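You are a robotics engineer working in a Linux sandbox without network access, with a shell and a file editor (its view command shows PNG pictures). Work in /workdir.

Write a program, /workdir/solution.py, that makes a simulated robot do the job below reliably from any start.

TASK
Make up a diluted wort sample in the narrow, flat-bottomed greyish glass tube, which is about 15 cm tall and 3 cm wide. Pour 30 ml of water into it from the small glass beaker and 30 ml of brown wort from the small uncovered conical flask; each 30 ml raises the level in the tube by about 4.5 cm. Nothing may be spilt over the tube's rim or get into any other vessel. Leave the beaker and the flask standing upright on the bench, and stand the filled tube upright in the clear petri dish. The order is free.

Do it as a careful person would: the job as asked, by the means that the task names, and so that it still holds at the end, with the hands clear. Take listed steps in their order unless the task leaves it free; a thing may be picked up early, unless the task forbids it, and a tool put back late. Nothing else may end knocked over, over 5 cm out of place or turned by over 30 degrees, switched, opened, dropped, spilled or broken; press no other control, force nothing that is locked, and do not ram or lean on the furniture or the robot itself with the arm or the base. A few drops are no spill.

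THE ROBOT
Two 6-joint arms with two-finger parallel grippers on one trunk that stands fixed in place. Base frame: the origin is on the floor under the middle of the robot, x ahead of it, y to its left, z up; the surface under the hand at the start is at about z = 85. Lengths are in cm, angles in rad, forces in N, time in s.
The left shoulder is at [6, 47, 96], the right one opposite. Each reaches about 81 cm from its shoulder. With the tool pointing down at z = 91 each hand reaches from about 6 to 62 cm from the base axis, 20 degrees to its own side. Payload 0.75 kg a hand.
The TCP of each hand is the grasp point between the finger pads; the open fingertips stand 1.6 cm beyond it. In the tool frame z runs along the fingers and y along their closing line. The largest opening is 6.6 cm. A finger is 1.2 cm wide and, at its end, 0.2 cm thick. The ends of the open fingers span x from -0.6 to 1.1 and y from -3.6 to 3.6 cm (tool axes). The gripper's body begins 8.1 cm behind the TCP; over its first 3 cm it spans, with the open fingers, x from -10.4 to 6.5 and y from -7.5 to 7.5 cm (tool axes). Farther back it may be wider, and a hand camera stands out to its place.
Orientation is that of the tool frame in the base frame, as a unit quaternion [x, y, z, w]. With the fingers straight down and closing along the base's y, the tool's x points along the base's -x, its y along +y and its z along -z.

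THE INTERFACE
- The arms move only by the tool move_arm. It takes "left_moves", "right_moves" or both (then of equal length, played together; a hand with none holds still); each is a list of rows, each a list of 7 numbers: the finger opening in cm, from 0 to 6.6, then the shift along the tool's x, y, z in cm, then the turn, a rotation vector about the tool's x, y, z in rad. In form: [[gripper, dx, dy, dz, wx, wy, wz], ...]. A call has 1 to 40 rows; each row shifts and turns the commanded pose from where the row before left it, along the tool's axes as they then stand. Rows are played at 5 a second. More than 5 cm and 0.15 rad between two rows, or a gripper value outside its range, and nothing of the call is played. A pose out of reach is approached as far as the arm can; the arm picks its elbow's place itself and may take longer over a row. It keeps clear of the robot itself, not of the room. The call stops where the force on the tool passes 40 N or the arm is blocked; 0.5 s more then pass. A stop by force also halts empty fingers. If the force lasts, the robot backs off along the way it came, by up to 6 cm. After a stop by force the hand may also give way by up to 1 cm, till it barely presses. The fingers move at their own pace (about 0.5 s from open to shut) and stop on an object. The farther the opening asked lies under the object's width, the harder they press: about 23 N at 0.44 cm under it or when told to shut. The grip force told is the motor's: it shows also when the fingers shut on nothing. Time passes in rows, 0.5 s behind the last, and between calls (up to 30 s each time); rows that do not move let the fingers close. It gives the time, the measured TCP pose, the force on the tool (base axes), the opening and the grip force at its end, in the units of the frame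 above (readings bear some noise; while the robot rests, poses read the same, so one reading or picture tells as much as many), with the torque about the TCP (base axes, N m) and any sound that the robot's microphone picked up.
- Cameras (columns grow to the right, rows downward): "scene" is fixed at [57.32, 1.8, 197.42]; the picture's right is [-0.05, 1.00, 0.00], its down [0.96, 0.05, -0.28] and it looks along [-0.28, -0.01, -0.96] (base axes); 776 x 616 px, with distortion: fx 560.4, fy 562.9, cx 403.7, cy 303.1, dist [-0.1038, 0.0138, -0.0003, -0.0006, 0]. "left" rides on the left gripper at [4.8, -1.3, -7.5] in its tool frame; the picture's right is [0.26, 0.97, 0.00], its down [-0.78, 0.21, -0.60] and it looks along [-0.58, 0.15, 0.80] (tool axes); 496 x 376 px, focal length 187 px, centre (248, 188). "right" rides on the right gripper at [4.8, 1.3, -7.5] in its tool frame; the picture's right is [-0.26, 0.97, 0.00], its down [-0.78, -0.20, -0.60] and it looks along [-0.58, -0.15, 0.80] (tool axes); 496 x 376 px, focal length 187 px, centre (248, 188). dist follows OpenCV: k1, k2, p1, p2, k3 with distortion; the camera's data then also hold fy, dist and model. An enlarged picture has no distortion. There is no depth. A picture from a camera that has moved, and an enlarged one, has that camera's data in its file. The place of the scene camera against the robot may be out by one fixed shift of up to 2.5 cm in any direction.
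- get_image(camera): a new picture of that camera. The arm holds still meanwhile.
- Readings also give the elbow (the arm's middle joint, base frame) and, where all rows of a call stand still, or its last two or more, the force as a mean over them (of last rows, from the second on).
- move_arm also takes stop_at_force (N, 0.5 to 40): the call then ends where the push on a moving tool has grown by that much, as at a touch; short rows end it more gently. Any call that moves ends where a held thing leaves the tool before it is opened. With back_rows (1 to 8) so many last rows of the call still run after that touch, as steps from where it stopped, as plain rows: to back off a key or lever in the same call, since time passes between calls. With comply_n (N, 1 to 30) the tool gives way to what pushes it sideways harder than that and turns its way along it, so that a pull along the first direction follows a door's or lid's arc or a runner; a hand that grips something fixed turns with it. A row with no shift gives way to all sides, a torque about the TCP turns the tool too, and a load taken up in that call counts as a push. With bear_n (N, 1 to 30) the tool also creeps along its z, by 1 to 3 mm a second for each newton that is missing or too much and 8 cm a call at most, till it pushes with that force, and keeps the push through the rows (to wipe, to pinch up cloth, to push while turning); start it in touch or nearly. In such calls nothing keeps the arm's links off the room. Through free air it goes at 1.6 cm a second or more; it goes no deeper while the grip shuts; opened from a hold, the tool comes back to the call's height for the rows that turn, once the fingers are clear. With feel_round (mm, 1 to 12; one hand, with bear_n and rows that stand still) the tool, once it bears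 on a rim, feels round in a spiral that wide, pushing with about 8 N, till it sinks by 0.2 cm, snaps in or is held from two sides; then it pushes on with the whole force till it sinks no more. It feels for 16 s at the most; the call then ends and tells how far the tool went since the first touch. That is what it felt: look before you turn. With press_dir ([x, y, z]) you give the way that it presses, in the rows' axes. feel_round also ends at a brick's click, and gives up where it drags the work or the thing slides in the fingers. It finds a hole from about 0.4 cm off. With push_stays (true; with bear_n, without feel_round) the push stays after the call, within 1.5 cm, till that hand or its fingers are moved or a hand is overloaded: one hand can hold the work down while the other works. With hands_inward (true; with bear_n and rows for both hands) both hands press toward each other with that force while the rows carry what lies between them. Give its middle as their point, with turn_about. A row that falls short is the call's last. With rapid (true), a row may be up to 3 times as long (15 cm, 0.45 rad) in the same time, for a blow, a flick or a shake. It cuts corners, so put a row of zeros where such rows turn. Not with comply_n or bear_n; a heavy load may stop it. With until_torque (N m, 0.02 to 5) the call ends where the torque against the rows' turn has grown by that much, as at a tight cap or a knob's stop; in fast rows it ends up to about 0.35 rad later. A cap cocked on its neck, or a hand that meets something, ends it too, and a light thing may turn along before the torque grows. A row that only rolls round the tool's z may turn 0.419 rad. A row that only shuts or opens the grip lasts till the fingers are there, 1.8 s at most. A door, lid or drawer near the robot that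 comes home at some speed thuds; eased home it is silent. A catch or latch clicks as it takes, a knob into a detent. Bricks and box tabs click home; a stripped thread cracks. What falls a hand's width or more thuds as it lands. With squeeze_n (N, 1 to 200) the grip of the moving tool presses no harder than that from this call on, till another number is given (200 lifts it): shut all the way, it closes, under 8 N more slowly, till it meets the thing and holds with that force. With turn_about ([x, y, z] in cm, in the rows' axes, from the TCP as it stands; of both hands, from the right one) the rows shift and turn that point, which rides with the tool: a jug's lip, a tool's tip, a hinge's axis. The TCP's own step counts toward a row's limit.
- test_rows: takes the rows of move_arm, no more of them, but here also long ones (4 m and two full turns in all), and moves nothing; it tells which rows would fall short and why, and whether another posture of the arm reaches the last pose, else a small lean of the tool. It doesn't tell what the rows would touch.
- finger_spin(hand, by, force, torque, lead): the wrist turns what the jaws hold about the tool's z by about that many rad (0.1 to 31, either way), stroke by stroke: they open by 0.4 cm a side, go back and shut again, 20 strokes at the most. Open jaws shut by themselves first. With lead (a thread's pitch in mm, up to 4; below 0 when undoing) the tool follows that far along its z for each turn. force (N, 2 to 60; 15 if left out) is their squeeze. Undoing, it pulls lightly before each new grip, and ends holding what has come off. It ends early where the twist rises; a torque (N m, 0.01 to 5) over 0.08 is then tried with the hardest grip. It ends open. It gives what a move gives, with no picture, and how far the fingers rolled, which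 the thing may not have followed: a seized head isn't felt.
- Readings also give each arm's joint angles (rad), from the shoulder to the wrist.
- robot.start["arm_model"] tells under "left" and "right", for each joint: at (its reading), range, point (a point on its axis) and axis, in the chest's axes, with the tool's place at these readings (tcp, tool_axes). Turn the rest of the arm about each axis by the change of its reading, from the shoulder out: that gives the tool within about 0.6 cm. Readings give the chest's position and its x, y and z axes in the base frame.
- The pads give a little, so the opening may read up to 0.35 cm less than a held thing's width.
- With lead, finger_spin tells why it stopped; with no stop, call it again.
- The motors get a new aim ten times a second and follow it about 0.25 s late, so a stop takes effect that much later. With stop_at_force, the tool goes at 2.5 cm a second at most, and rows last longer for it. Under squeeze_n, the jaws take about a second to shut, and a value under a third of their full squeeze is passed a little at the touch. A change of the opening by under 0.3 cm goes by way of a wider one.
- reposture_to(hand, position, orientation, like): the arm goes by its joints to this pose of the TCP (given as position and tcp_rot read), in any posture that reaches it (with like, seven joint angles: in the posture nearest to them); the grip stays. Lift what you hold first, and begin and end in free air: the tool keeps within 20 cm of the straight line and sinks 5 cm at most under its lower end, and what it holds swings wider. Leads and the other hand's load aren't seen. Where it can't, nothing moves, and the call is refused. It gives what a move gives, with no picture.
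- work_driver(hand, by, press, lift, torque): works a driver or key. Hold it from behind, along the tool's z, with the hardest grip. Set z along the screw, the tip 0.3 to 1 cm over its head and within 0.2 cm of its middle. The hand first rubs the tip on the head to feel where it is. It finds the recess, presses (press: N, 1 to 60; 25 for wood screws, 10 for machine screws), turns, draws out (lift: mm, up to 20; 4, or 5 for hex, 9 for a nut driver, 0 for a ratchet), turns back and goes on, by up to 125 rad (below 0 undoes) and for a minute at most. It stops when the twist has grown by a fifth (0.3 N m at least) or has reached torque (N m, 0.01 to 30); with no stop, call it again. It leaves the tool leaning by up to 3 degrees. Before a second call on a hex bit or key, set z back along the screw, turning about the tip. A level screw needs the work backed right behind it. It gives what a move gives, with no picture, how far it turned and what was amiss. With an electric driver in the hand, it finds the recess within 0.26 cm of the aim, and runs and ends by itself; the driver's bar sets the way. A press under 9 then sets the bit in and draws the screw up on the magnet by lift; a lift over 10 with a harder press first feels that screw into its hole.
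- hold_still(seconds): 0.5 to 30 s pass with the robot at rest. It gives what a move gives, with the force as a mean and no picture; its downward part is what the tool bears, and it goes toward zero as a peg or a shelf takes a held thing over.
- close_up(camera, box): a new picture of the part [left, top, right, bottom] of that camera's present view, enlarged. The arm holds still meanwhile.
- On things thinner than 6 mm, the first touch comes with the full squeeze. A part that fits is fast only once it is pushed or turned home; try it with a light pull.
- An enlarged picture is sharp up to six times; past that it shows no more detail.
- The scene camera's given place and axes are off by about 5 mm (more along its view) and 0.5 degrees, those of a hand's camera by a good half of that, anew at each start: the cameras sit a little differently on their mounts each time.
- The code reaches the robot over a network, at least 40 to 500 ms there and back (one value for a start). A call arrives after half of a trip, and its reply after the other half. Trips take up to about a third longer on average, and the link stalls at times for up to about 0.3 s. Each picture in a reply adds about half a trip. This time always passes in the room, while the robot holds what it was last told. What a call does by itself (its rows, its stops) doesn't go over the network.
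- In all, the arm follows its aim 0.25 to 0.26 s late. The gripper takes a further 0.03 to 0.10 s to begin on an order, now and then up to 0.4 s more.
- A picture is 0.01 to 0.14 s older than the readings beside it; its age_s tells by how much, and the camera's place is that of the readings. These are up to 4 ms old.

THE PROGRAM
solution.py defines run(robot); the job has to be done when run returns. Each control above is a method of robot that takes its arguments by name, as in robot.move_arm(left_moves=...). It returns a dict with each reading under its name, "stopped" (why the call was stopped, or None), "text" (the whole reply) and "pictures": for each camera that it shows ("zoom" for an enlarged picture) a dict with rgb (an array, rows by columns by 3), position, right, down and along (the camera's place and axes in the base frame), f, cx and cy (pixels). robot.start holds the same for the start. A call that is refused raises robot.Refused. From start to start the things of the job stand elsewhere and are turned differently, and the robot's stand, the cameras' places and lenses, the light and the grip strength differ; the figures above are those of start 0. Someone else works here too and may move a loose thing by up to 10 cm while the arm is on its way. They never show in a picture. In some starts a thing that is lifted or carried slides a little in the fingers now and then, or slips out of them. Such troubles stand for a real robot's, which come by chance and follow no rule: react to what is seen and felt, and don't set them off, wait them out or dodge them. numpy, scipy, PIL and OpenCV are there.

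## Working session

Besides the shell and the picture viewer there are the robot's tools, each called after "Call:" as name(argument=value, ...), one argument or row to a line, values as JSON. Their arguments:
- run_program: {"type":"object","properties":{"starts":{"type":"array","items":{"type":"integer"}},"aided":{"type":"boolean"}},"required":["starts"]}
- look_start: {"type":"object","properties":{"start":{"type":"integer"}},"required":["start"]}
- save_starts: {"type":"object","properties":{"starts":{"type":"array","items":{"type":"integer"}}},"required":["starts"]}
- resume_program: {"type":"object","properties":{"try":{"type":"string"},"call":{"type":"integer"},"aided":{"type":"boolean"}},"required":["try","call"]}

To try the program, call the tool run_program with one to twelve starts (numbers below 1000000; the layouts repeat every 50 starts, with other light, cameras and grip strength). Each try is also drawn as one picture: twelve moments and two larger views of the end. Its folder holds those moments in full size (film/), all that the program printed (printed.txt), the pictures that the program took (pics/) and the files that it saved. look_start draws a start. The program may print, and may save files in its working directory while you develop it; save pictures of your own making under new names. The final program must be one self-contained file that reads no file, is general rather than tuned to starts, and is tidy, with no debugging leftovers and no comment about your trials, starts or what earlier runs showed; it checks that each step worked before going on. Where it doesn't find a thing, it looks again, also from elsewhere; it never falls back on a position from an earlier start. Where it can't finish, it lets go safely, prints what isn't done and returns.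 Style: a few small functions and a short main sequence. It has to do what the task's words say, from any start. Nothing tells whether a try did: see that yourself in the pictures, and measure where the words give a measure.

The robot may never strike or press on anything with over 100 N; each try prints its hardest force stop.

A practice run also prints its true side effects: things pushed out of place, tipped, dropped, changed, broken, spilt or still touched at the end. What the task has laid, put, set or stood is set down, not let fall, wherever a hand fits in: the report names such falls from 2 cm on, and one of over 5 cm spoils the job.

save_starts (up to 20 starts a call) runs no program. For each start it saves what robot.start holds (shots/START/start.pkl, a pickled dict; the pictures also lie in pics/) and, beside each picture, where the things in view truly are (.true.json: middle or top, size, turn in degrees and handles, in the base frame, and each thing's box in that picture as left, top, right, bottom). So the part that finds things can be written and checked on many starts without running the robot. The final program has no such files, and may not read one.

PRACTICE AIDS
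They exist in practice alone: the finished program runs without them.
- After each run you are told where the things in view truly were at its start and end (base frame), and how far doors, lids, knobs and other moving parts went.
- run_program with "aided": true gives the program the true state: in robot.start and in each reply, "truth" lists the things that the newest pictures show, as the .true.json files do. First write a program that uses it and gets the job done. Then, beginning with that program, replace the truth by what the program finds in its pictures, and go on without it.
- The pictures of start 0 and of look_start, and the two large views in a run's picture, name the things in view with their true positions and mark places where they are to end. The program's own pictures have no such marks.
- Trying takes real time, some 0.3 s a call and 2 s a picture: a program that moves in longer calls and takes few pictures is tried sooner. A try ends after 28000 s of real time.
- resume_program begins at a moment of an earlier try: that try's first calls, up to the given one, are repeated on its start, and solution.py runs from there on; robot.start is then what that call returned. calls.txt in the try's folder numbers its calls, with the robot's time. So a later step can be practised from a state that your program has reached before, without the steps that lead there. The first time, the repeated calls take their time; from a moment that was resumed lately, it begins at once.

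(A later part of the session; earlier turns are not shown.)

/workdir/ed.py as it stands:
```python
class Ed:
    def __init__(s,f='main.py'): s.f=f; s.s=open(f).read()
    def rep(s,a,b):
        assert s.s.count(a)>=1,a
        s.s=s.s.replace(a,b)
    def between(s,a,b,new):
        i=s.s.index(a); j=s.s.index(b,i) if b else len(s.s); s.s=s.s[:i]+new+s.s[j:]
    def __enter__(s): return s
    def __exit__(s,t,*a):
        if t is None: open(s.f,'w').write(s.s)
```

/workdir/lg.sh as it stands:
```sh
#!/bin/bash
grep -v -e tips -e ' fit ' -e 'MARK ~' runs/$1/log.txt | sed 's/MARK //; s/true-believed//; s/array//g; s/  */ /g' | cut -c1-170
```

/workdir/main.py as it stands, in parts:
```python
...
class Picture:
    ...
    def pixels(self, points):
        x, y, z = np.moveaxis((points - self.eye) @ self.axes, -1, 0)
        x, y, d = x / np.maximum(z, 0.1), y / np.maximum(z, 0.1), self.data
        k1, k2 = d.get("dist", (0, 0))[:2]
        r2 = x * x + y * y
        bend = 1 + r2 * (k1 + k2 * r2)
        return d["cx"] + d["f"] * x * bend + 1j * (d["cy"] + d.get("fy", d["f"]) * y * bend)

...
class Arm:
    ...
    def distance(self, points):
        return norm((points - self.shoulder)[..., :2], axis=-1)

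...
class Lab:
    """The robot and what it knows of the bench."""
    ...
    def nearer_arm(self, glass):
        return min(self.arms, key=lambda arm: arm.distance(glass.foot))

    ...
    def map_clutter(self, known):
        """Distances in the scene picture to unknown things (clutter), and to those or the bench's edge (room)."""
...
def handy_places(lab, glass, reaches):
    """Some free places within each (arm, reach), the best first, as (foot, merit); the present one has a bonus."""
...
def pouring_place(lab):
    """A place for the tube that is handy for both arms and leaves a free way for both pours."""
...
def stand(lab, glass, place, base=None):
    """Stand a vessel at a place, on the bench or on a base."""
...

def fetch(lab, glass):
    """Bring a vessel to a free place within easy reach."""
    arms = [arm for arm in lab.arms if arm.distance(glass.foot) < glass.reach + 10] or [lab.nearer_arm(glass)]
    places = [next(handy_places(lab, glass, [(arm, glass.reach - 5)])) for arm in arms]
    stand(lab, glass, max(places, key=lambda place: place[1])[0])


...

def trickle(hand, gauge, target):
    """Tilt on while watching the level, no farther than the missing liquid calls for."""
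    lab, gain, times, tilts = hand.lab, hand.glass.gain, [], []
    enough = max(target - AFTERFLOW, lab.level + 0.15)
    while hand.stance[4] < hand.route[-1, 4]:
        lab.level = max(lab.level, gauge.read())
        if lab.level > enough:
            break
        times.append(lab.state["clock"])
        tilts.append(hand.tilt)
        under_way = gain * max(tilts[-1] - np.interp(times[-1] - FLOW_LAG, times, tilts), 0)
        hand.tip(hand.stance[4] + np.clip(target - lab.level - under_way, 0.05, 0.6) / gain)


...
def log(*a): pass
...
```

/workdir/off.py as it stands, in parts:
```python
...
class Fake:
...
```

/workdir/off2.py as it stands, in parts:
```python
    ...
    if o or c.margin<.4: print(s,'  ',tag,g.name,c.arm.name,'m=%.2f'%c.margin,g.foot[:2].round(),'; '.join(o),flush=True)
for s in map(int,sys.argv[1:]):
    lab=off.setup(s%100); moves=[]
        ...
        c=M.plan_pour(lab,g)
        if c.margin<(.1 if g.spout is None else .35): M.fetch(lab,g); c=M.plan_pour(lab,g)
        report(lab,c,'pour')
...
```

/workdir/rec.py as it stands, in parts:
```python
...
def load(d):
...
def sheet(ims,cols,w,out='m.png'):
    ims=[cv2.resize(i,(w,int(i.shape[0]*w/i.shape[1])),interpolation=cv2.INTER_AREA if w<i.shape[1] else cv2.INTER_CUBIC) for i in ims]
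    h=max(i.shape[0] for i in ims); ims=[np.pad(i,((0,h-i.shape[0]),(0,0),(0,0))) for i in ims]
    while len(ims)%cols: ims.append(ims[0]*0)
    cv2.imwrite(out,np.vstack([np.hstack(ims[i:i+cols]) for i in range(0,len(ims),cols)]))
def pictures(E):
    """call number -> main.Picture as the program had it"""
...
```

```bash
cd /workdir && sed -i 's/^for s in map(int,sys.argv\[1:\]):/import os\nif os.environ.get("V"): M.log=print\nfor s in map(int,sys.argv[1:]):/' off2.py && V=1 python3 off2.py 117 | cut -c1-170
```

```text
plan flask left 1 [ 0.17 -0.97 -0.65 16.97 13.25 -0.    0.29] -0.51 [1.63 1.39 1.63 0.85 1.75 0.8  1.79 0.66]
watch [-0.25 25.77 26.43  0.92] -0.52 [0.97 1.01 1.15 4.08 0.95]
station flask [48.15 12.32 85.  ] 1.0
plan beaker left 1 [ 1.8   2.36  0.09  5.5   5.57  0.23 -0.66] -8.82 [-1.    1.88 -1.    0.4   0.45  0.9   0.75  0.87]
watch [ 1.4  28.   27.93  1.01] -0.4 [1.14 0.9  1.   4.34 4.69]
station beaker [48.15 12.32 85.  ] 0.5
plan flask left 1 [ 0.27 -1.82 -0.39 13.13 16.23 -0.13 -0.2 ] -0.02 [1.06 0.62 1.19 1.25 1.19 2.04 2.12 2.42]
watch [ 0.58 23.72 29.32  0.9 ] -0.3 [0.92 2.16 1.5  4.06 0.98]
station flask [34.5 16.  85. ] 0.82
plan beaker left -1 [2.14 2.36 0.19 5.5  5.73 0.15 0.15] -2.06 [0.06 1.21 0.06 0.88 1.45 1.71 1.81 2.11]
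watch [ 1.22 23.27 28.2   0.94] -0.2 [0.92 2.09 4.01 3.96 4.95]
station beaker [34.5 16.  85. ] 0.32
plan flask left 1 [ 0.24 -1.67 -0.31 14.5  16.87 -0.13 -0.23] 0.04 [1.54 1.17 1.42 1.71 1.42 0.78 1.55 0.78]
watch [ 0.85 21.11 28.91  0.99] -0.11 [0.93 1.78 1.51 3.34 3.62]
station flask [34.  -3.5 85. ] 0.67
plan beaker left 1 [ 1.    2.36  1.06  5.5   6.08 -0.02 -0.21] -2.06 [0.06 1.32 0.06 1.43 1.01 5.27 1.31 6.28]
watch [ 1.08 23.21 30.1   1.01] -0.1 [ 1.67  0.98  4.08  4.05 11.92]
station beaker [34.  -3.5 85. ] 0.17
plan flask left 1 [ 0.3  -1.62 -0.21 16.77 16.68  0.31 -0.26] 0.13 [1.98 1.05 1.94 1.57 1.94 1.57 2.15 1.76]
watch [-0.12 22.74 31.87  0.8 ] -1.25 [0.98 0.8  0.85 4.41 0.47]
station flask [39.5 15.  85. ] 0.29
plan flask left -1 [ 0.3   0.78 -0.54 17.   15.48  0.63  0.3 ] -2.08 [ 1.09 -0.04  1.18  0.04  2.21  1.49  2.42  0.99]
watch [-1.78 27.06 26.    0.88] -0.58 [0.93 2.79 1.41 4.05 1.11]
station flask [33.5 21.  85. ] -0.51
plan flask left 1 [ 0.17 -0.99 -0.58 16.47 14.81  0.02  0.25] -0.98 [1.67 1.43 1.45 0.84 1.45 0.84 1.47 0.39]
watch [-0.27 25.35 27.32  1.04] -0.49 [0.97 1.   0.99 4.04 2.04]
station flask [49.  7. 85.] 0.1
plan flask left 1 [ 0.24 -1.39 -0.21 10.53 17.   -0.33  0.22] -0.51 [2.1  2.26 1.58 0.91 1.58 0.86 1.72 0.63]
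watch [-0.19 26.48 26.91  0.83] -0.58 [0.96 1.13 0.96 4.51 1.22]
plan beaker left 1 [ 1.79  2.36  0.08  5.5   5.62 -0.08 -0.58] -8.84 [-1.    1.84 -1.    0.42  0.46  0.9   0.63  0.9 ]
watch [ 1.39 28.   27.74  0.99] -0.39 [1.16 0.91 1.15 4.33 4.67]
plan beaker right -1 [ 1.08  2.25  0.04  5.5  16.93  0.02 -0.12] -0.16 [0.87 1.48 0.87 2.27 1.64 2.29]
plan beaker right -1 [ 1.    2.39  0.32  6.78  5.5  -0.28 -0.08] -153.76 [ 1.57  2.29 -6.94 -0.   -6.94 -0.   -3.94  0.01]
watch [-1.11 23.15 29.9   0.99] -0.11 [1.01 0.97 4.09 1.29 1.  ]
117    pour beaker right m=-6.94 [ 40. -26.] leg1 clutter -0.0 t=29 ball15 [ 58.   8. 106.]; leg2 clutter -0.1 t=1 ball13 [ 59.   7. 104.]; leg3 clutter -0.0 t=1 ball13 [
plan tube left -1 [ 0.31  1.56 -0.58 15.07  7.01  0.02 -0.05] -0.02 [1.54 1.4  0.85 2.19 0.85 4.5 ]
117 moves b40,-26 t51,-9
```

```bash
cd /workdir && cat > /tmp/e.py <<'E'
import sys; sys.path.insert(0,'/workdir')
from ed import Ed
with Ed() as e:
    e.between("def fetch(","def trickle",'''def fetch(lab, glass, arms):
    """Bring a vessel to a free place within easy reach of one of the arms."""
    places = [next(handy_places(lab, glass, [(arm, glass.reach - 5)])) for arm in arms]
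    stand(lab, glass, max(places, key=lambda place: place[1])[0])


def arrange(lab):
    """Stand vessels and tube so that both arms can work at the tube."""
    for glass in (lab.flask, lab.beaker):
        nearest = lab.nearer_arm(glass).distance(glass.foot)
        if nearest > glass.reach:
            fetch(lab, glass, [arm for arm in lab.arms if arm.distance(glass.foot) <= max(nearest, glass.reach + 10)])
    stand(lab, lab.tube, pouring_place(lab))


''')
    e.rep("        fetch(lab, glass)\n","        fetch(lab, glass, [hand.arm])\n")
with Ed('off2.py') as e: e.rep("M.fetch(lab,g)","M.fetch(lab,g,[c.arm])")
E
python3 /tmp/e.py; python3 off2.py 117 8 30; cp main.py main_v8.py
```

```text
117    pour beaker left m=0.38 [37.  7.] elbow 0.35
117 moves b37,7 t51,-9
8 moves t40,-1 b50,-30 t55,-2
30 moves t39,5 b41,26 t54,-11
```

Call:
run_program(
  starts=[5,23,34,37,2,21],
  aided=true,
)

```text
start 5: the program ran to its end; ended at 458 s after 296 calls; force stops 0; side effects: none; picture: runs/023_start5/film.png
truly, at the start (base frame, cm): small beaker middle [46.1, -6.6, 89.8], turned 102.0 degrees; comparison tube middle [38.5, 19.5, 92.5], turned 173.0 degrees; culture bench top [60.0, -25.0, 85.0], turned -180.0 degrees; small wort flask middle [46.1, 34.4, 92.1], turned 98.0 degrees; petri dish middle [69.5, 8.7, 85.7], turned -85.0 degrees; hot plate dial middle [49.4, -58.5, 93.1], turned to 0.0 degrees (shut 0.0, open 270.0); thin glass rod middle [61.9, -50.8, 109.2], turned 180.0 degrees; indicator flask middle [61.4, -51.0, 104.5], turned 180.0 degrees; bath power button middle [60.4, 21.7, 95.2], slid to -0.0 (shut 0.0, open 0.2); bath temperature dial middle [59.7, 27.4, 94.9], turned to 0.0 degrees (shut 0.0, open 300.0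); hot plate middle [61.7, -52.5, 90.0], turned 180.0 degrees; bath lid middle [69.8, 26.9, 104.4], turned -132.0 degrees; bath ring middle [69.8, 26.9, 103.2], turned -180.0 degrees; paper cover middle [44.3, 47.3, 89.3], turned 180.0 degrees
truly, at the end (base frame, cm): small beaker middle [46.6, -20.0, 89.8], turned 72.0 degrees; comparison tube middle [68.7, 7.1, 92.9], turned -177.0 degrees; culture bench top [60.0, -25.0, 85.0], turned -180.0 degrees; small wort flask middle [46.9, 33.5, 92.1], turned 97.0 degrees; petri dish middle [69.5, 8.7, 85.7], turned -85.0 degrees
truly, parts that move: hot plate dial turns from 0 (shut) to 270 (open) degrees: 0 at the start, 0 to 0 on the way, 0 at the end; bath power button slides from 0 (shut) to 2 (open) mm: -0 at the start, -0 to -0 on the way, -0 at the end; bath temperature dial turns from 0 (shut) to 300 (open) degrees: 0 at the start, 0 to 0 on the way, 0 at the end; third bench drawer slides from 0 (shut) to 360 (open) mm: 0 at the start, 0 to 0 on the way, 0 at the end; fourth bench drawer slides from 0 (shut) to 360 (open) mm: 0 at the start, 0 to 0 on the way, 0 at the end; second bench drawer slides from 0 (shut) to 360 (open) mm: 30 at the start, 30 to 30 on the way, 30 at the end
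Done: the tube stands in the dish, filled to 9.4 cm.

start 23: the program ran to its end; ended at 659 s after 318 calls; force stops 0; side effects: none; picture: runs/023_start23/film.png
truly, at the start (base frame, cm): small beaker middle [34.6, 10.3, 89.8], turned -38.0 degrees; comparison tube middle [49.6, 24.1, 92.5], turned -82.0 degrees; culture bench top [55.0, -20.0, 85.0], turned -180.0 degrees; small wort flask middle [39.3, 35.0, 92.1], turned -104.0 degrees; petri dish middle [67.9, 14.0, 85.7], turned 30.0 degrees; hot plate dial middle [44.4, -53.5, 93.1], turned to 0.0 degrees (shut 0.0, open 270.0); thin glass rod middle [56.9, -45.8, 109.2], turned 180.0 degrees; indicator flask middle [56.4, -46.0, 104.5], turned 180.0 degrees; hot plate middle [56.7, -47.5, 90.0], turned 180.0 degrees; bath power button middle [55.4, 26.7, 95.2], slid to -0.0 (shut 0.0, open 0.2); bath temperature dial middle [54.7, 32.4, 94.9], turned to 0.0 degrees (shut 0.0, open 300.0)
truly, at the end (base frame, cm): small beaker middle [34.7, 10.5, 89.8], turned -28.0 degrees; comparison tube middle [67.1, 14.3, 92.9], turned 177.0 degrees; culture bench top [55.0, -20.0, 85.0], turned -180.0 degrees; small wort flask middle [38.4, 36.5, 92.1], turned -101.0 degrees; petri dish middle [67.9, 14.0, 85.7], turned 30.0 degrees
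truly, parts that move: hot plate dial turns from 0 (shut) to 270 (open) degrees: 0 at the start, 0 to 0 on the way, 0 at the end; bath power button slides from 0 (shut) to 2 (open) mm: -0 at the start, -0 to -0 on the way, -0 at the end; bath temperature dial turns from 0 (shut) to 300 (open) degrees: 0 at the start, 0 to 0 on the way, 0 at the end; second bench drawer slides from 0 (shut) to 360 (open) mm: 30 at the start, 30 to 30 on the way, 30 at the end
Done: the tube stands in the dish, filled to 9.8 cm.

start 34: the program ran to its end; ended at 575 s after 296 calls; force stops 0; side effects: none; picture: runs/023_start34/film.png
truly, at the start (base frame, cm): small beaker middle [38.2, 4.2, 89.8], turned 69.0 degrees; comparison tube middle [39.9, 14.1, 92.5], turned 148.0 degrees; culture bench top [60.0, -25.0, 85.0], turned -180.0 degrees; small wort flask middle [53.9, 43.3, 92.1], turned -170.0 degrees; petri dish middle [69.6, 9.3, 85.7], turned 18.0 degrees; hot plate dial middle [49.4, -58.5, 93.1], turned to 0.0 degrees (shut 0.0, open 270.0); thin glass rod middle [61.9, -50.8, 109.2], turned 180.0 degrees; indicator flask middle [61.4, -51.0, 104.5], turned 180.0 degrees; bath power button middle [60.4, 21.7, 95.2], slid to -0.0 (shut 0.0, open 0.2); bath temperature dial middle [59.7, 27.4, 94.9], turned to 0.0 degrees (shut 0.0, open 300.0); hot plate middle [61.7, -52.5, 90.0], turned 180.0 degrees; bath lid middle [69.8, 26.9, 104.4], turned -132.0 degrees; bath ring middle [69.8, 26.9, 103.2], turned -180.0 degrees; paper cover middle [44.3, 47.3, 89.3], turned 180.0 degrees
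truly, at the end (base frame, cm): small beaker middle [37.8, 3.1, 89.8], turned 70.0 degrees; comparison tube middle [69.3, 8.7, 92.9], turned 177.0 degrees; culture bench top [60.0, -25.0, 85.0], turned -180.0 degrees; small wort flask middle [53.9, 43.0, 92.1], turned -171.0 degrees; petri dish middle [69.6, 9.3, 85.7], turned 18.0 degrees
truly, parts that move: hot plate dial turns from 0 (shut) to 270 (open) degrees: 0 at the start, 0 to 0 on the way, 0 at the end; bath power button slides from 0 (shut) to 2 (open) mm: -0 at the start, -0 to -0 on the way, -0 at the end; bath temperature dial turns from 0 (shut) to 300 (open) degrees: 0 at the start, 0 to 0 on the way, 0 at the end; third bench drawer slides from 0 (shut) to 360 (open) mm: 0 at the start, 0 to 0 on the way, 0 at the end; second bench drawer slides from 0 (shut) to 360 (open) mm: 30 at the start, 30 to 30 on the way, 30 at the end
Done: the tube stands in the dish, filled to 9.2 cm.

start 37: the program ran to its end; ended at 734 s after 391 calls; force stops 0; side effects: bath dial was changed; picture: runs/023_start37/film.png
truly, at the start (base frame, cm): small beaker middle [47.9, 2.0, 89.8], turned -161.0 degrees; comparison tube middle [57.1, 14.1, 92.5], turned 25.0 degrees; culture bench top [60.0, -35.0, 85.0], turned 180.0 degrees; small wort flask middle [53.4, 30.9, 92.1], turned -7.0 degrees; petri dish middle [57.4, -17.0, 85.7], turned -2.0 degrees; paper cover middle [40.5, 64.6, 101.3], turned -177.0 degrees; paper cover middle [52.2, 48.0, 101.0], turned -177.0 degrees; paper cover middle [52.1, 59.5, 100.9], turned -156.0 degrees; paper cover middle [44.3, 37.3, 89.3], turned 180.0 degrees; large wort flask middle [40.5, 64.6, 93.8], turned -177.0 degrees; large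 wort flask middle [52.2, 48.0, 93.8], turned -177.0 degrees; large water flask middle [52.1, 59.5, 93.8], turned -156.0 degrees; paper cover middle [52.4, 72.5, 100.9], turned -157.0 degrees; bath lid middle [69.8, 52.1, 104.4], turned -160.0 degrees; large water flask middle [52.4, 72.5, 93.8], turned -157.0 degrees; bath ring middle [69.8, 52.1, 103.2], turned 180.0 degrees
truly, at the end (base frame, cm): small beaker middle [44.0, 17.0, 89.8], turned -99.0 degrees; comparison tube middle [57.2, -17.0, 92.9], turned 7.0 degrees; culture bench top [60.0, -35.0, 85.0], turned 180.0 degrees; small wort flask middle [53.4, 30.8, 92.1], turned -10.0 degrees; petri dish middle [57.4, -17.0, 85.7], turned -2.0 degrees; paper cover middle [44.3, 37.3, 89.3], turned 180.0 degrees
truly, parts that move: bath power button slides from 0 (shut) to 2 (open) mm: -0 at the start, -0 to -0 on the way, -0 at the end; bath temperature dial turns from 0 (shut) to 300 (open) degrees: 0 at the start, 0 to 95.6 on the way, 58.4 at the end; second bench drawer slides from 0 (shut) to 360 (open) mm: 30 at the start, 30 to 30 on the way, 30 at the end
Mishap: stopped in row 7 (left hand): the held thing left the tool; the commanded pose is now the measured one
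Done: the tube stands in the dish, filled to 9.5 cm.

start 2: the program ran to its end; ended at 512 s after 292 calls; force stops 0; side effects: none; picture: runs/023_start2/film.png
truly, at the start (base frame, cm): small beaker middle [37.9, 3.0, 89.8], turned 160.0 degrees; comparison tube middle [40.7, 20.2, 92.5], turned -129.0 degrees; culture bench top [55.0, -30.0, 85.0], turned -180.0 degrees; small wort flask middle [48.6, 40.3, 92.1], turned -89.0 degrees; petri dish middle [53.9, 3.2, 85.7], turned -132.0 degrees; paper cover middle [47.2, 53.0, 101.0], turned -177.0 degrees; paper cover middle [35.5, 69.6, 101.3], turned -177.0 degrees; paper cover middle [39.3, 42.3, 89.3], turned 180.0 degrees; paper cover middle [47.1, 64.5, 100.9], turned -155.0 degrees; thin glass rod middle [56.9, -55.8, 109.2], turned 180.0 degrees; large wort flask middle [47.2, 53.0, 93.8], turned -177.0 degrees; indicator flask middle [56.4, -56.0, 104.5], turned 180.0 degrees; hot plate dial middle [44.4, -63.5, 93.1], turned to 0.0 degrees (shut 0.0, open 270.0); large wort flask middle [35.5, 69.6, 93.8], turned -177.0 degrees; large water flask middle [47.1, 64.5, 93.8], turned -155.0 degrees; bath lid middle [64.8, 39.5, 104.4], turned -126.0 degrees
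truly, at the end (base frame, cm): small beaker middle [42.5, -22.6, 89.8], turned 157.0 degrees; comparison tube middle [53.6, 2.9, 92.9], turned -156.0 degrees; culture bench top [55.0, -30.0, 85.0], turned -180.0 degrees; small wort flask middle [49.2, 39.7, 92.1], turned -89.0 degrees; petri dish middle [53.9, 3.2, 85.7], turned -132.0 degrees; paper cover middle [39.3, 42.3, 89.3], turned 180.0 degrees
truly, parts that move: hot plate dial turns from 0 (shut) to 270 (open) degrees: 0 at the start, 0 to 0 on the way, 0 at the end; bath power button slides from 0 (shut) to 2 (open) mm: -0 at the start, -0 to -0 on the way, -0 at the end; bath temperature dial turns from 0 (shut) to 300 (open) degrees: 0 at the start, 0 to 0 on the way, 0 at the end; second bench drawer slides from 0 (shut) to 360 (open) mm: 30 at the start, 30 to 30 on the way, 30 at the end
Done: the tube stands in the dish, filled to 9.3 cm.

start 21: the program ran to its end; ended at 676 s after 368 calls; force stops 0; side effects: small wort flask was let fall 4 cm into its place; picture: runs/023_start21/film.png
truly, at the start (base frame, cm): small beaker middle [37.3, -3.0, 89.8], turned -73.0 degrees; comparison tube middle [33.8, 8.9, 92.5], turned 142.0 degrees; culture bench top [55.0, -30.0, 85.0], turned 180.0 degrees; small wort flask middle [42.5, 23.0, 92.1], turned -55.0 degrees; petri dish middle [58.0, -16.5, 85.7], turned -124.0 degrees; paper cover middle [47.2, 53.0, 101.0], turned -177.0 degrees; paper cover middle [35.5, 69.6, 101.3], turned -177.0 degrees; paper cover middle [39.3, 42.3, 89.3], turned 180.0 degrees; paper cover middle [47.1, 64.5, 100.9], turned -156.0 degrees; large wort flask middle [47.2, 53.0, 93.8], turned -177.0 degrees; large wort flask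 middle [35.5, 69.6, 93.8], turned -177.0 degrees; large water flask middle [47.1, 64.5, 93.8], turned -156.0 degrees; bath lid middle [64.8, 39.5, 104.4], turned -126.0 degrees; bath ring middle [64.8, 39.5, 103.2], turned 180.0 degrees; paper cover middle [47.4, 77.5, 100.9], turned -157.0 degrees; bath lid middle [64.8, 57.1, 104.4], turned -160.0 degrees
truly, at the end (base frame, cm): small beaker middle [42.5, -21.9, 89.8], turned -66.0 degrees; comparison tube middle [57.9, -16.1, 92.9], turned 149.0 degrees; culture bench top [55.0, -30.0, 85.0], turned 180.0 degrees; small wort flask middle [43.2, 23.8, 92.1], turned -44.0 degrees; petri dish middle [58.0, -16.5, 85.7], turned -123.0 degrees; paper cover middle [39.3, 42.3, 89.3], turned 180.0 degrees
truly, parts that move: bath power button slides from 0 (shut) to 2 (open) mm: -0 at the start, -0 to -0 on the way, -0 at the end; bath temperature dial turns from 0 (shut) to 300 (open) degrees: 0 at the start, 0 to 0 on the way, 0 at the end; third bench drawer slides from 0 (shut) to 360 (open) mm: 0 at the start, 0 to 0 on the way, 0 at the end; hot plate dial turns from 0 (shut) to 270 (open) degrees: 0 at the start, 0 to 0 on the way, 0 at the end; fourth bench drawer slides from 0 (shut) to 360 (open) mm: 0 at the start, 0 to 0 on the way, 0 at the end; second bench drawer slides from 0 (shut) to 360 (open) mm: 30 at the start, 30 to 30 on the way, 30 at the end
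Mishap: stopped in row 13 (left hand): the held thing left the tool; the commanded pose is now the measured one
Done: the tube stands in the dish, filled to 9.1 cm.
```

```bash
cd /workdir; ./lg.sh 023_start37 | grep -v -e level -e surface -e station -e watch | awk '!/ plan /{if(p)print p; p=""; print} / plan /{p=$0}' | cut -c1-150 | head -60; echo; ./lg.sh 023_start21 | grep -B7 -A3 TEXT; grep -h "final level" runs/023*/log.txt | awk '{printf "%s%s ",$6,substr($7,1,1)}'
```

```text
#46 t=152 calib [-0.46 1.39 -1.44] [ 0.1 -0.1 0.1 -1.09 0.19 -0.11 2.71 0.71 -1.17 0.74 -0.38 0.37 -0.91 -0.77 -3.54] 0.101
#51 t=152 survey [('flask', ([-0.48, 0.01])), ('beaker', ([-0.45, 0.11])), ('dish', ([-0.51, 0.24])), ('tube', ([-0.5, 0.1]))]
#51 t=152 plan beaker left 1 [ 1.14 -2.09 -0.08 5.61 17. -0.05 -0.09] -0.12 [0.86 1.78 0.86 1.78 1.28 1.42]
#58 t=174 hover beaker w=6.60 tilt 0.3 true 0 [ 0.53 -0.05 -4.86] lag [-0.06 -0.05 -0.1 ]
#63 t=178 before grip beaker w=6.60 tilt 0.2 true 0 [ 0.45 -0.2 0.11] lag [-0. 0.1 -0.07]
#65 t=182 gripped beaker w=0.47 tilt 0.2 true 1 [0.25 0.15 0.17] lag [-0.01 0.04 -0.11]
#66 t=184 lifted beaker w=0.48 tilt 0.9 true 0 [0.29 0.19 0.21] lag [-0.17 -0.13 -0.97]
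#67 t=186 move_arm TEXT ['stopped in row 7 (left hand): the held thing left the tool; the commanded pose is now the measured one'] stopped in row 7 (l
#67 t=186 MISHAP stopped in row 7 (left hand): the held thing left the tool; the commanded pose is now the measured one
#75 t=198 survey [('flask', ([-0.5 , 0.02])), ('beaker', ([-0.49, 0.18])), ('dish', ([-0.51, 0.24])), ('tube', ([-0.48, 0.08]))]
#75 t=198 plan beaker left -1 [ 1.17 0.63 0.11 5.5 15.65 0.3 -0.05] -0.09 [0.92 1.01 0.92 1.32 1.31 3.06]
#81 t=218 hover beaker w=6.55 tilt 0.2 true 0 [ 0.49 -0.23 -4.81] lag [ 0.01 0.04 -0.14]
#86 t=222 before grip beaker w=6.55 tilt 0.2 true 0 [ 0.42 -0.2 -0.14] lag [0.05 0.03 0.18]
#88 t=225 gripped beaker w=0.52 tilt 0.2 true 1 [0.07 0.19 0.39] lag [ 0.02 0.01 -0.34]
#89 t=227 lifted beaker w=0.52 tilt 1.4 true 1 [0.12 0.18 0.41] lag [ 0.13 0.04 -1.16]
#93 t=233 held beaker w=0.50 tilt 0.1 true 1 [-0.03 0.16 0.45] lag [-0.06 -0.02 -0.1 ]
#100 t=243 down -0.5 beaker w=0.50 tilt 0.3 true 1 [0.04 0.17 0.46] lag [-0.06 -0.18 0.2 ]
#103 t=247 released beaker w=6.59 tilt 0.2 true 0 [0.06 0.12 0.45] lag [-0.09 -0.13 0.1 ]
#111 t=257 survey [('flask', ([-0.5 , 0.02])), ('beaker', ([-0.51, 0.13])), ('dish', ([-0.51, 0.24])), ('tube', ([-0.49, 0.1 ]))]
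#111 t=257 plan tube left -1 [ 0.77 1.06 0.19 15.48 12.88 -0.15 0.23] 0.06 [0.99 0.82 0.99 1.18 1.32 1.42]
#116 t=286 hover tube w=6.60 tilt 0.2 true 0 [ 0.46 -0.12 -4.99] lag [ 0.04 0.03 -0.01]
#124 t=294 before grip tube w=6.23 tilt 0.3 true 0 [1.01 0.63 0.08] lag [-0.51 -0.71 -0.08]
#126 t=297 gripped tube w=3.10 tilt 0.9 true 3 [ 0.63 -0.3 0.39] lag [ 0.23 0.61 -0.29]
#127 t=301 lifted tube w=3.10 tilt 1.8 true 3 [ 0.58 -0.33 0.35] lag [ 1.13 1.92 -1.43]
#133 t=309 held tube w=3.10 tilt 0.1 true 2 [ 0.72 -0.28 0.3 ] lag [ 0.03 -0.05 0. ]
#140 t=318 down -0.5 tube w=3.10 tilt 0.5 true 2 [ 0.73 -0.18 0.23] lag [-0.01 0.16 0.37]
#143 t=324 released tube w=6.59 tilt 0.1 true 0 [ 0.82 -0.54 0.2 ] lag [-0.08 0.21 0.3 ]
#151 t=334 survey [('flask', ([-0.49, 0.02])), ('beaker', ([-0.52, 0.14])), ('dish', ([-0.51, 0.24])), ('tube', ([-0.42, 0.12]))]
#151 t=334 plan flask left 1 [ 0.23 -0.34 -1.91 7.88 16.87 0.25 -0.05] -0.52 [0.97 0.42 0.97 0.6 1.08 0.78 2.03 0.78]
#159 t=358 hover flask w=6.59 tilt 0.4 true 0 [ 0.53 -0.07 -4.88] lag [-0. 0.03 -0.12]
#164 t=363 before grip flask w=6.59 tilt 0.3 true 0 [ 0.44 -0.01 -0.02] lag [0.04 0.02 0.02]
#166 t=366 gripped flask w=3.36 tilt 0.3 true 1 [ 0.38 -0.07 0.08] lag [ 0.03 0.03 -0.08]
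#167 t=368 lifted flask w=3.36 tilt 1.3 true 1 [ 0.35 -0.15 0.05] lag [ 0.14 -0.04 -0.93]
#183 t=395 held flask w=3.36 tilt 71.1 true 71 [ 0.34 -0.01 -0.11] lag [-0.06 -0.08 -0.05]
#183 t=395 heldfit [ 0.12 -0.06 0.02] [-1.13 -0.38] 0.3 0.3
#184 t=397 measured flask w=3.36 tilt 71.3 true 71 [ 0.45 -0.09 -0.01] lag [-0.07 -0.1 -0.27]
#243 t=459 held flask w=3.30 tilt 0.3 true 2 [ 0.34 -0.13 0.01] lag [ 0.05 -0.01 -0.11]
#250 t=468 down -0.5 flask w=3.30 tilt 0.2 true 2 [ 0.33 -0.14 0.07] lag [-0.03 0.04 0.53]
#253 t=473 released flask w=6.60 tilt 0.2 true 0 [ 0.52 -0.19 0.44] lag [-0.02 0.08 0.06]
#262 t=486 survey [('flask', ([-0.42, 0.08])), ('beaker', ([-0.51, 0.13])), ('dish', ([-0.52, 0.24])), ('tube', ([-0.42, 0.15]))]
#262 t=486 plan beaker left -1 [ 1. 1.33 -1.18 17. 11.7 0.37 0.04] -0.61 [1.31 0.91 0.83 0.74 0.83 3.29 0.84 1.28]
#268 t=506 hover beaker w=6.60 tilt 0.4 true 0 [ 0.51 -0.2 -5.1 ] lag [0.01 0.04 0.13]
#273 t=510 before grip beaker w=6.60 tilt 0.4 true 2 [0.22 0.03 0.07] lag [0.06 0.04 0.08]
#275 t=514 gripped beaker w=0.71 tilt 0.8 true 1 [-0.24 -0.14 0.4 ] lag [-0.18 0.08 -0.36]
#276 t=518 lifted beaker w=0.55 tilt 1.3 true 7 [ 0.34 -0.23 0.28] lag [-0.39 -0.3 -0.52]
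#295 t=546 held beaker w=0.55 tilt 55.5 true 57 [ 0.52 -0.11 0.04] lag [0. 0.02 0.22]
#295 t=546 heldfit [0.04 0.29 0.23] [-5.73 1.03] 0.34 0.39
#296 t=549 measured beaker w=0.55 tilt 55.0 true 55 [ 0.39 -0.1 -0.06] lag [0. 0.02 0.63]
#336 t=640 held beaker w=0.49 tilt 0.1 true 7 [ 0.67 -0.16 0.03] lag [-0.06 0.12 0.02]
#343 t=649 down -0.5 beaker w=0.50 tilt 1.0 true 7 [ 0.64 -0.13 0.15] lag [ 0.11 -0.17 0.82]
#346 t=655 released beaker w=6.59 tilt 1.3 true 0 [ 0.47 -0.28 -0.27] lag [ 0.16 -0.21 0.85]
#354 t=665 survey [('flask', ([-0.46, 0.1 ])), ('beaker', ([-0.49, 0.17])), ('dish', ([-0.51, 0.24])), ('tube', ([-0.41, 0.13]))]
#354 t=665 plan tube right 1 [ 0.58 -0.96 -0.5 16.34 15.12 -0.1 0.01] 0.15 [0.99 2.24 0.99 2.83 1.2 8.24]
#357 t=680 hover tube w=6.60 tilt 0.3 true 0 [ 0.34 -0.17 -4.83] lag [ 0.06 0.07 -0.17]
#360 t=684 before grip tube w=6.60 tilt 0.0 true 0 [ 0.4 -0.15 -0.12] lag [0.01 0.03 0.12]
#362 t=688 gripped tube w=3.12 tilt 0.2 true 0 [ 0.37 -0.08 0.19] lag [ 0.03 0.07 -0.19]
#363 t=692 lifted tube w=3.12 tilt 1.1 true 1 [ 0.4 -0.12 0.17] lag [ 0.14 0.15 -0.91]
#367 t=698 held tube w=3.12 tilt 0.5 true 1 [ 0.29 -0.31 0.13] lag [-0.07 0.13 0.07]
#374 t=708 down -0.5 tube w=3.12 tilt 0.3 true 0 [ 0.27 -0.35 0.18] lag [0.12 0.09 0.32]
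#377 t=712 released tube w=6.60 tilt 0.1 true 0 [ 0.37 -0.3 0.64] lag [ 0.04 0.05 -0.14]

#116 t=290 released tube w=6.55 tilt 0.4 true 0 [ 0.42 -0.66 -0.05] lag [0.09 0.04 0.55]
#124 t=298 survey [('flask', ([-0.46, 0.28])), ('beaker', ([-0.02, 0.4 ])), ('dish', ([-0.21, 0.52])), ('tube', ([-0.24, 0.34]))]
#124 t=298 plan flask left 1 [ 0.23 -1.09 -0.93 16.93 13.1 -0.01 -0.02] 0.13 [1.69 1. 1.42 2.42 1.42 2.61 1.45 3.33]
#124 t=298 watch [ 0.74 21.36 28.43 0.99] -0.18 [0.93 1.75 1.52 3.4 1.56]
#130 t=317 hover flask w=6.55 tilt 0.2 true 0 [ 0.51 -0.3 -5.1 ] lag [-0.05 0.04 0.1 ]
#134 t=320 before grip flask w=6.55 tilt 0.3 true 0 [ 0.38 -0.28 -0.02] lag [0.09 0.03 0.02]
#136 t=323 gripped flask w=3.28 tilt 0.0 true 0 [ 0.52 -0.62 0.08] lag [ 0.04 0.14 -0.08]
#137 t=326 move_arm TEXT ['stopped in row 13 (left hand): the held thing left the tool; the commanded pose is now the measured one'] stopped in row 13 (left hand): the he
#137 t=326 MISHAP stopped in row 13 (left hand): the held thing left the tool; the commanded pose is now the measured one
#145 t=335 survey [('flask', ([-0.5 , 0.33])), ('beaker', ([-0.02, 0.4 ])), ('dish', ([-0.2 , 0.51])), ('tube', ([-0.25, 0.35]))]
#145 t=335 plan flask left 1 [ 0.22 -1.06 -1.22 16.42 10.59 -0.12 -0.13] 0.1 [1.71 1.02 1.57 1.57 1.57 2.18 1.64 3.03]
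4.70f 6.40b 8.45b 9.30b 4.50f 6.40b 8.35b 8.95b 5.00f 6.20b 8.90b 9.65b 4.90f 6.00b 9.00b 4.85f 6.40b 8.55b 9.45b 4.55f 6.10b 8.40b 9.30b 
```

View /workdir/runs/023_start37/film.png

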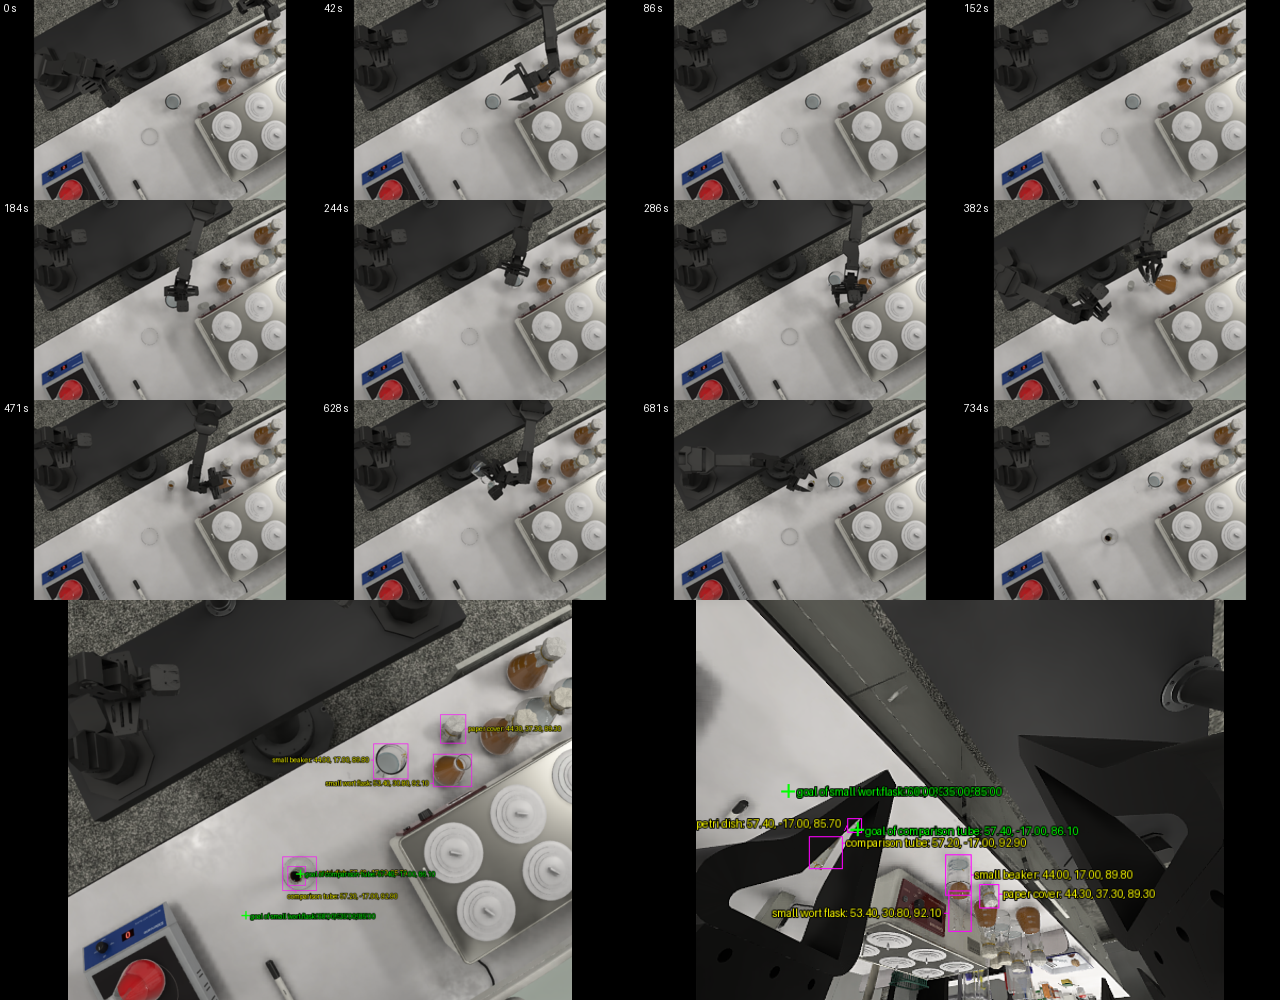

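```bash
cd /workdir && cat > c3.py <<'E'
"""clutter map of the first survey of runs"""
import sys,rec,numpy as np,cv2,main as M,off,cam
from main import *
def setup(run):
    E=rec.load('runs/'+run); P=rec.pictures(E)
    n0=int([l for l in open(f'runs/{run}/log.txt') if ' survey ' in l][0].split()[0][1:])
    n=max(e['n'] for e in E if e['call']=='get_image' and e['n']<n0 and e['kw']['camera']=='scene')
    lab=M.Lab(off.Fake(cam.load(0)[0])); w=lab.wide['scene']=P[n]()
    for l in open(f'runs/{run}/log.txt'):
        if ' survey ' in l: break
        if ' fit ' in l: getattr(lab,l.split()[3]).foot=np.array(l.split('[')[1].split(']')[0].split(),float)
    lab.beaker.spout=np.radians(w.truth['beaker']['yaw']+180) if 'beaker' in w.truth else 0
    lab.map_clutter(lab.things); return lab
if __name__=='__main__':
    ims=[]
    for run in sys.argv[1:]:
        lab=setup(run); w=lab.wide['scene']; k=3
        im=cv2.resize(w.rgb[...,::-1],None,fx=k,fy=k,interpolation=cv2.INTER_CUBIC)
        for th,col in((1,(0,0,255)),(0,(255,0,0))):
            m=(cv2.resize(lab.clutter,None,fx=k,fy=k)<th).astype(np.uint8); cv2.drawContours(im,cv2.findContours(m,cv2.RETR_LIST,cv2.CHAIN_APPROX_NONE)[0],-1,col,1)
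        c=w.pixels((lab.tube.foot+lab.flask.foot+lab.beaker.foot)/3+(3,0,5))*k; im=np.pad(im,((400,400),(400,400),(0,0)))
        ims.append(im[int(c.imag)+70:int(c.imag)+730,int(c.real)+40:int(c.real)+760])
    rec.sheet(ims,3,560)
E
python3 c3.py 023_start37 023_start23 023_start34 022_start10 023_start2 022_start59
```

```text
(no output)
```

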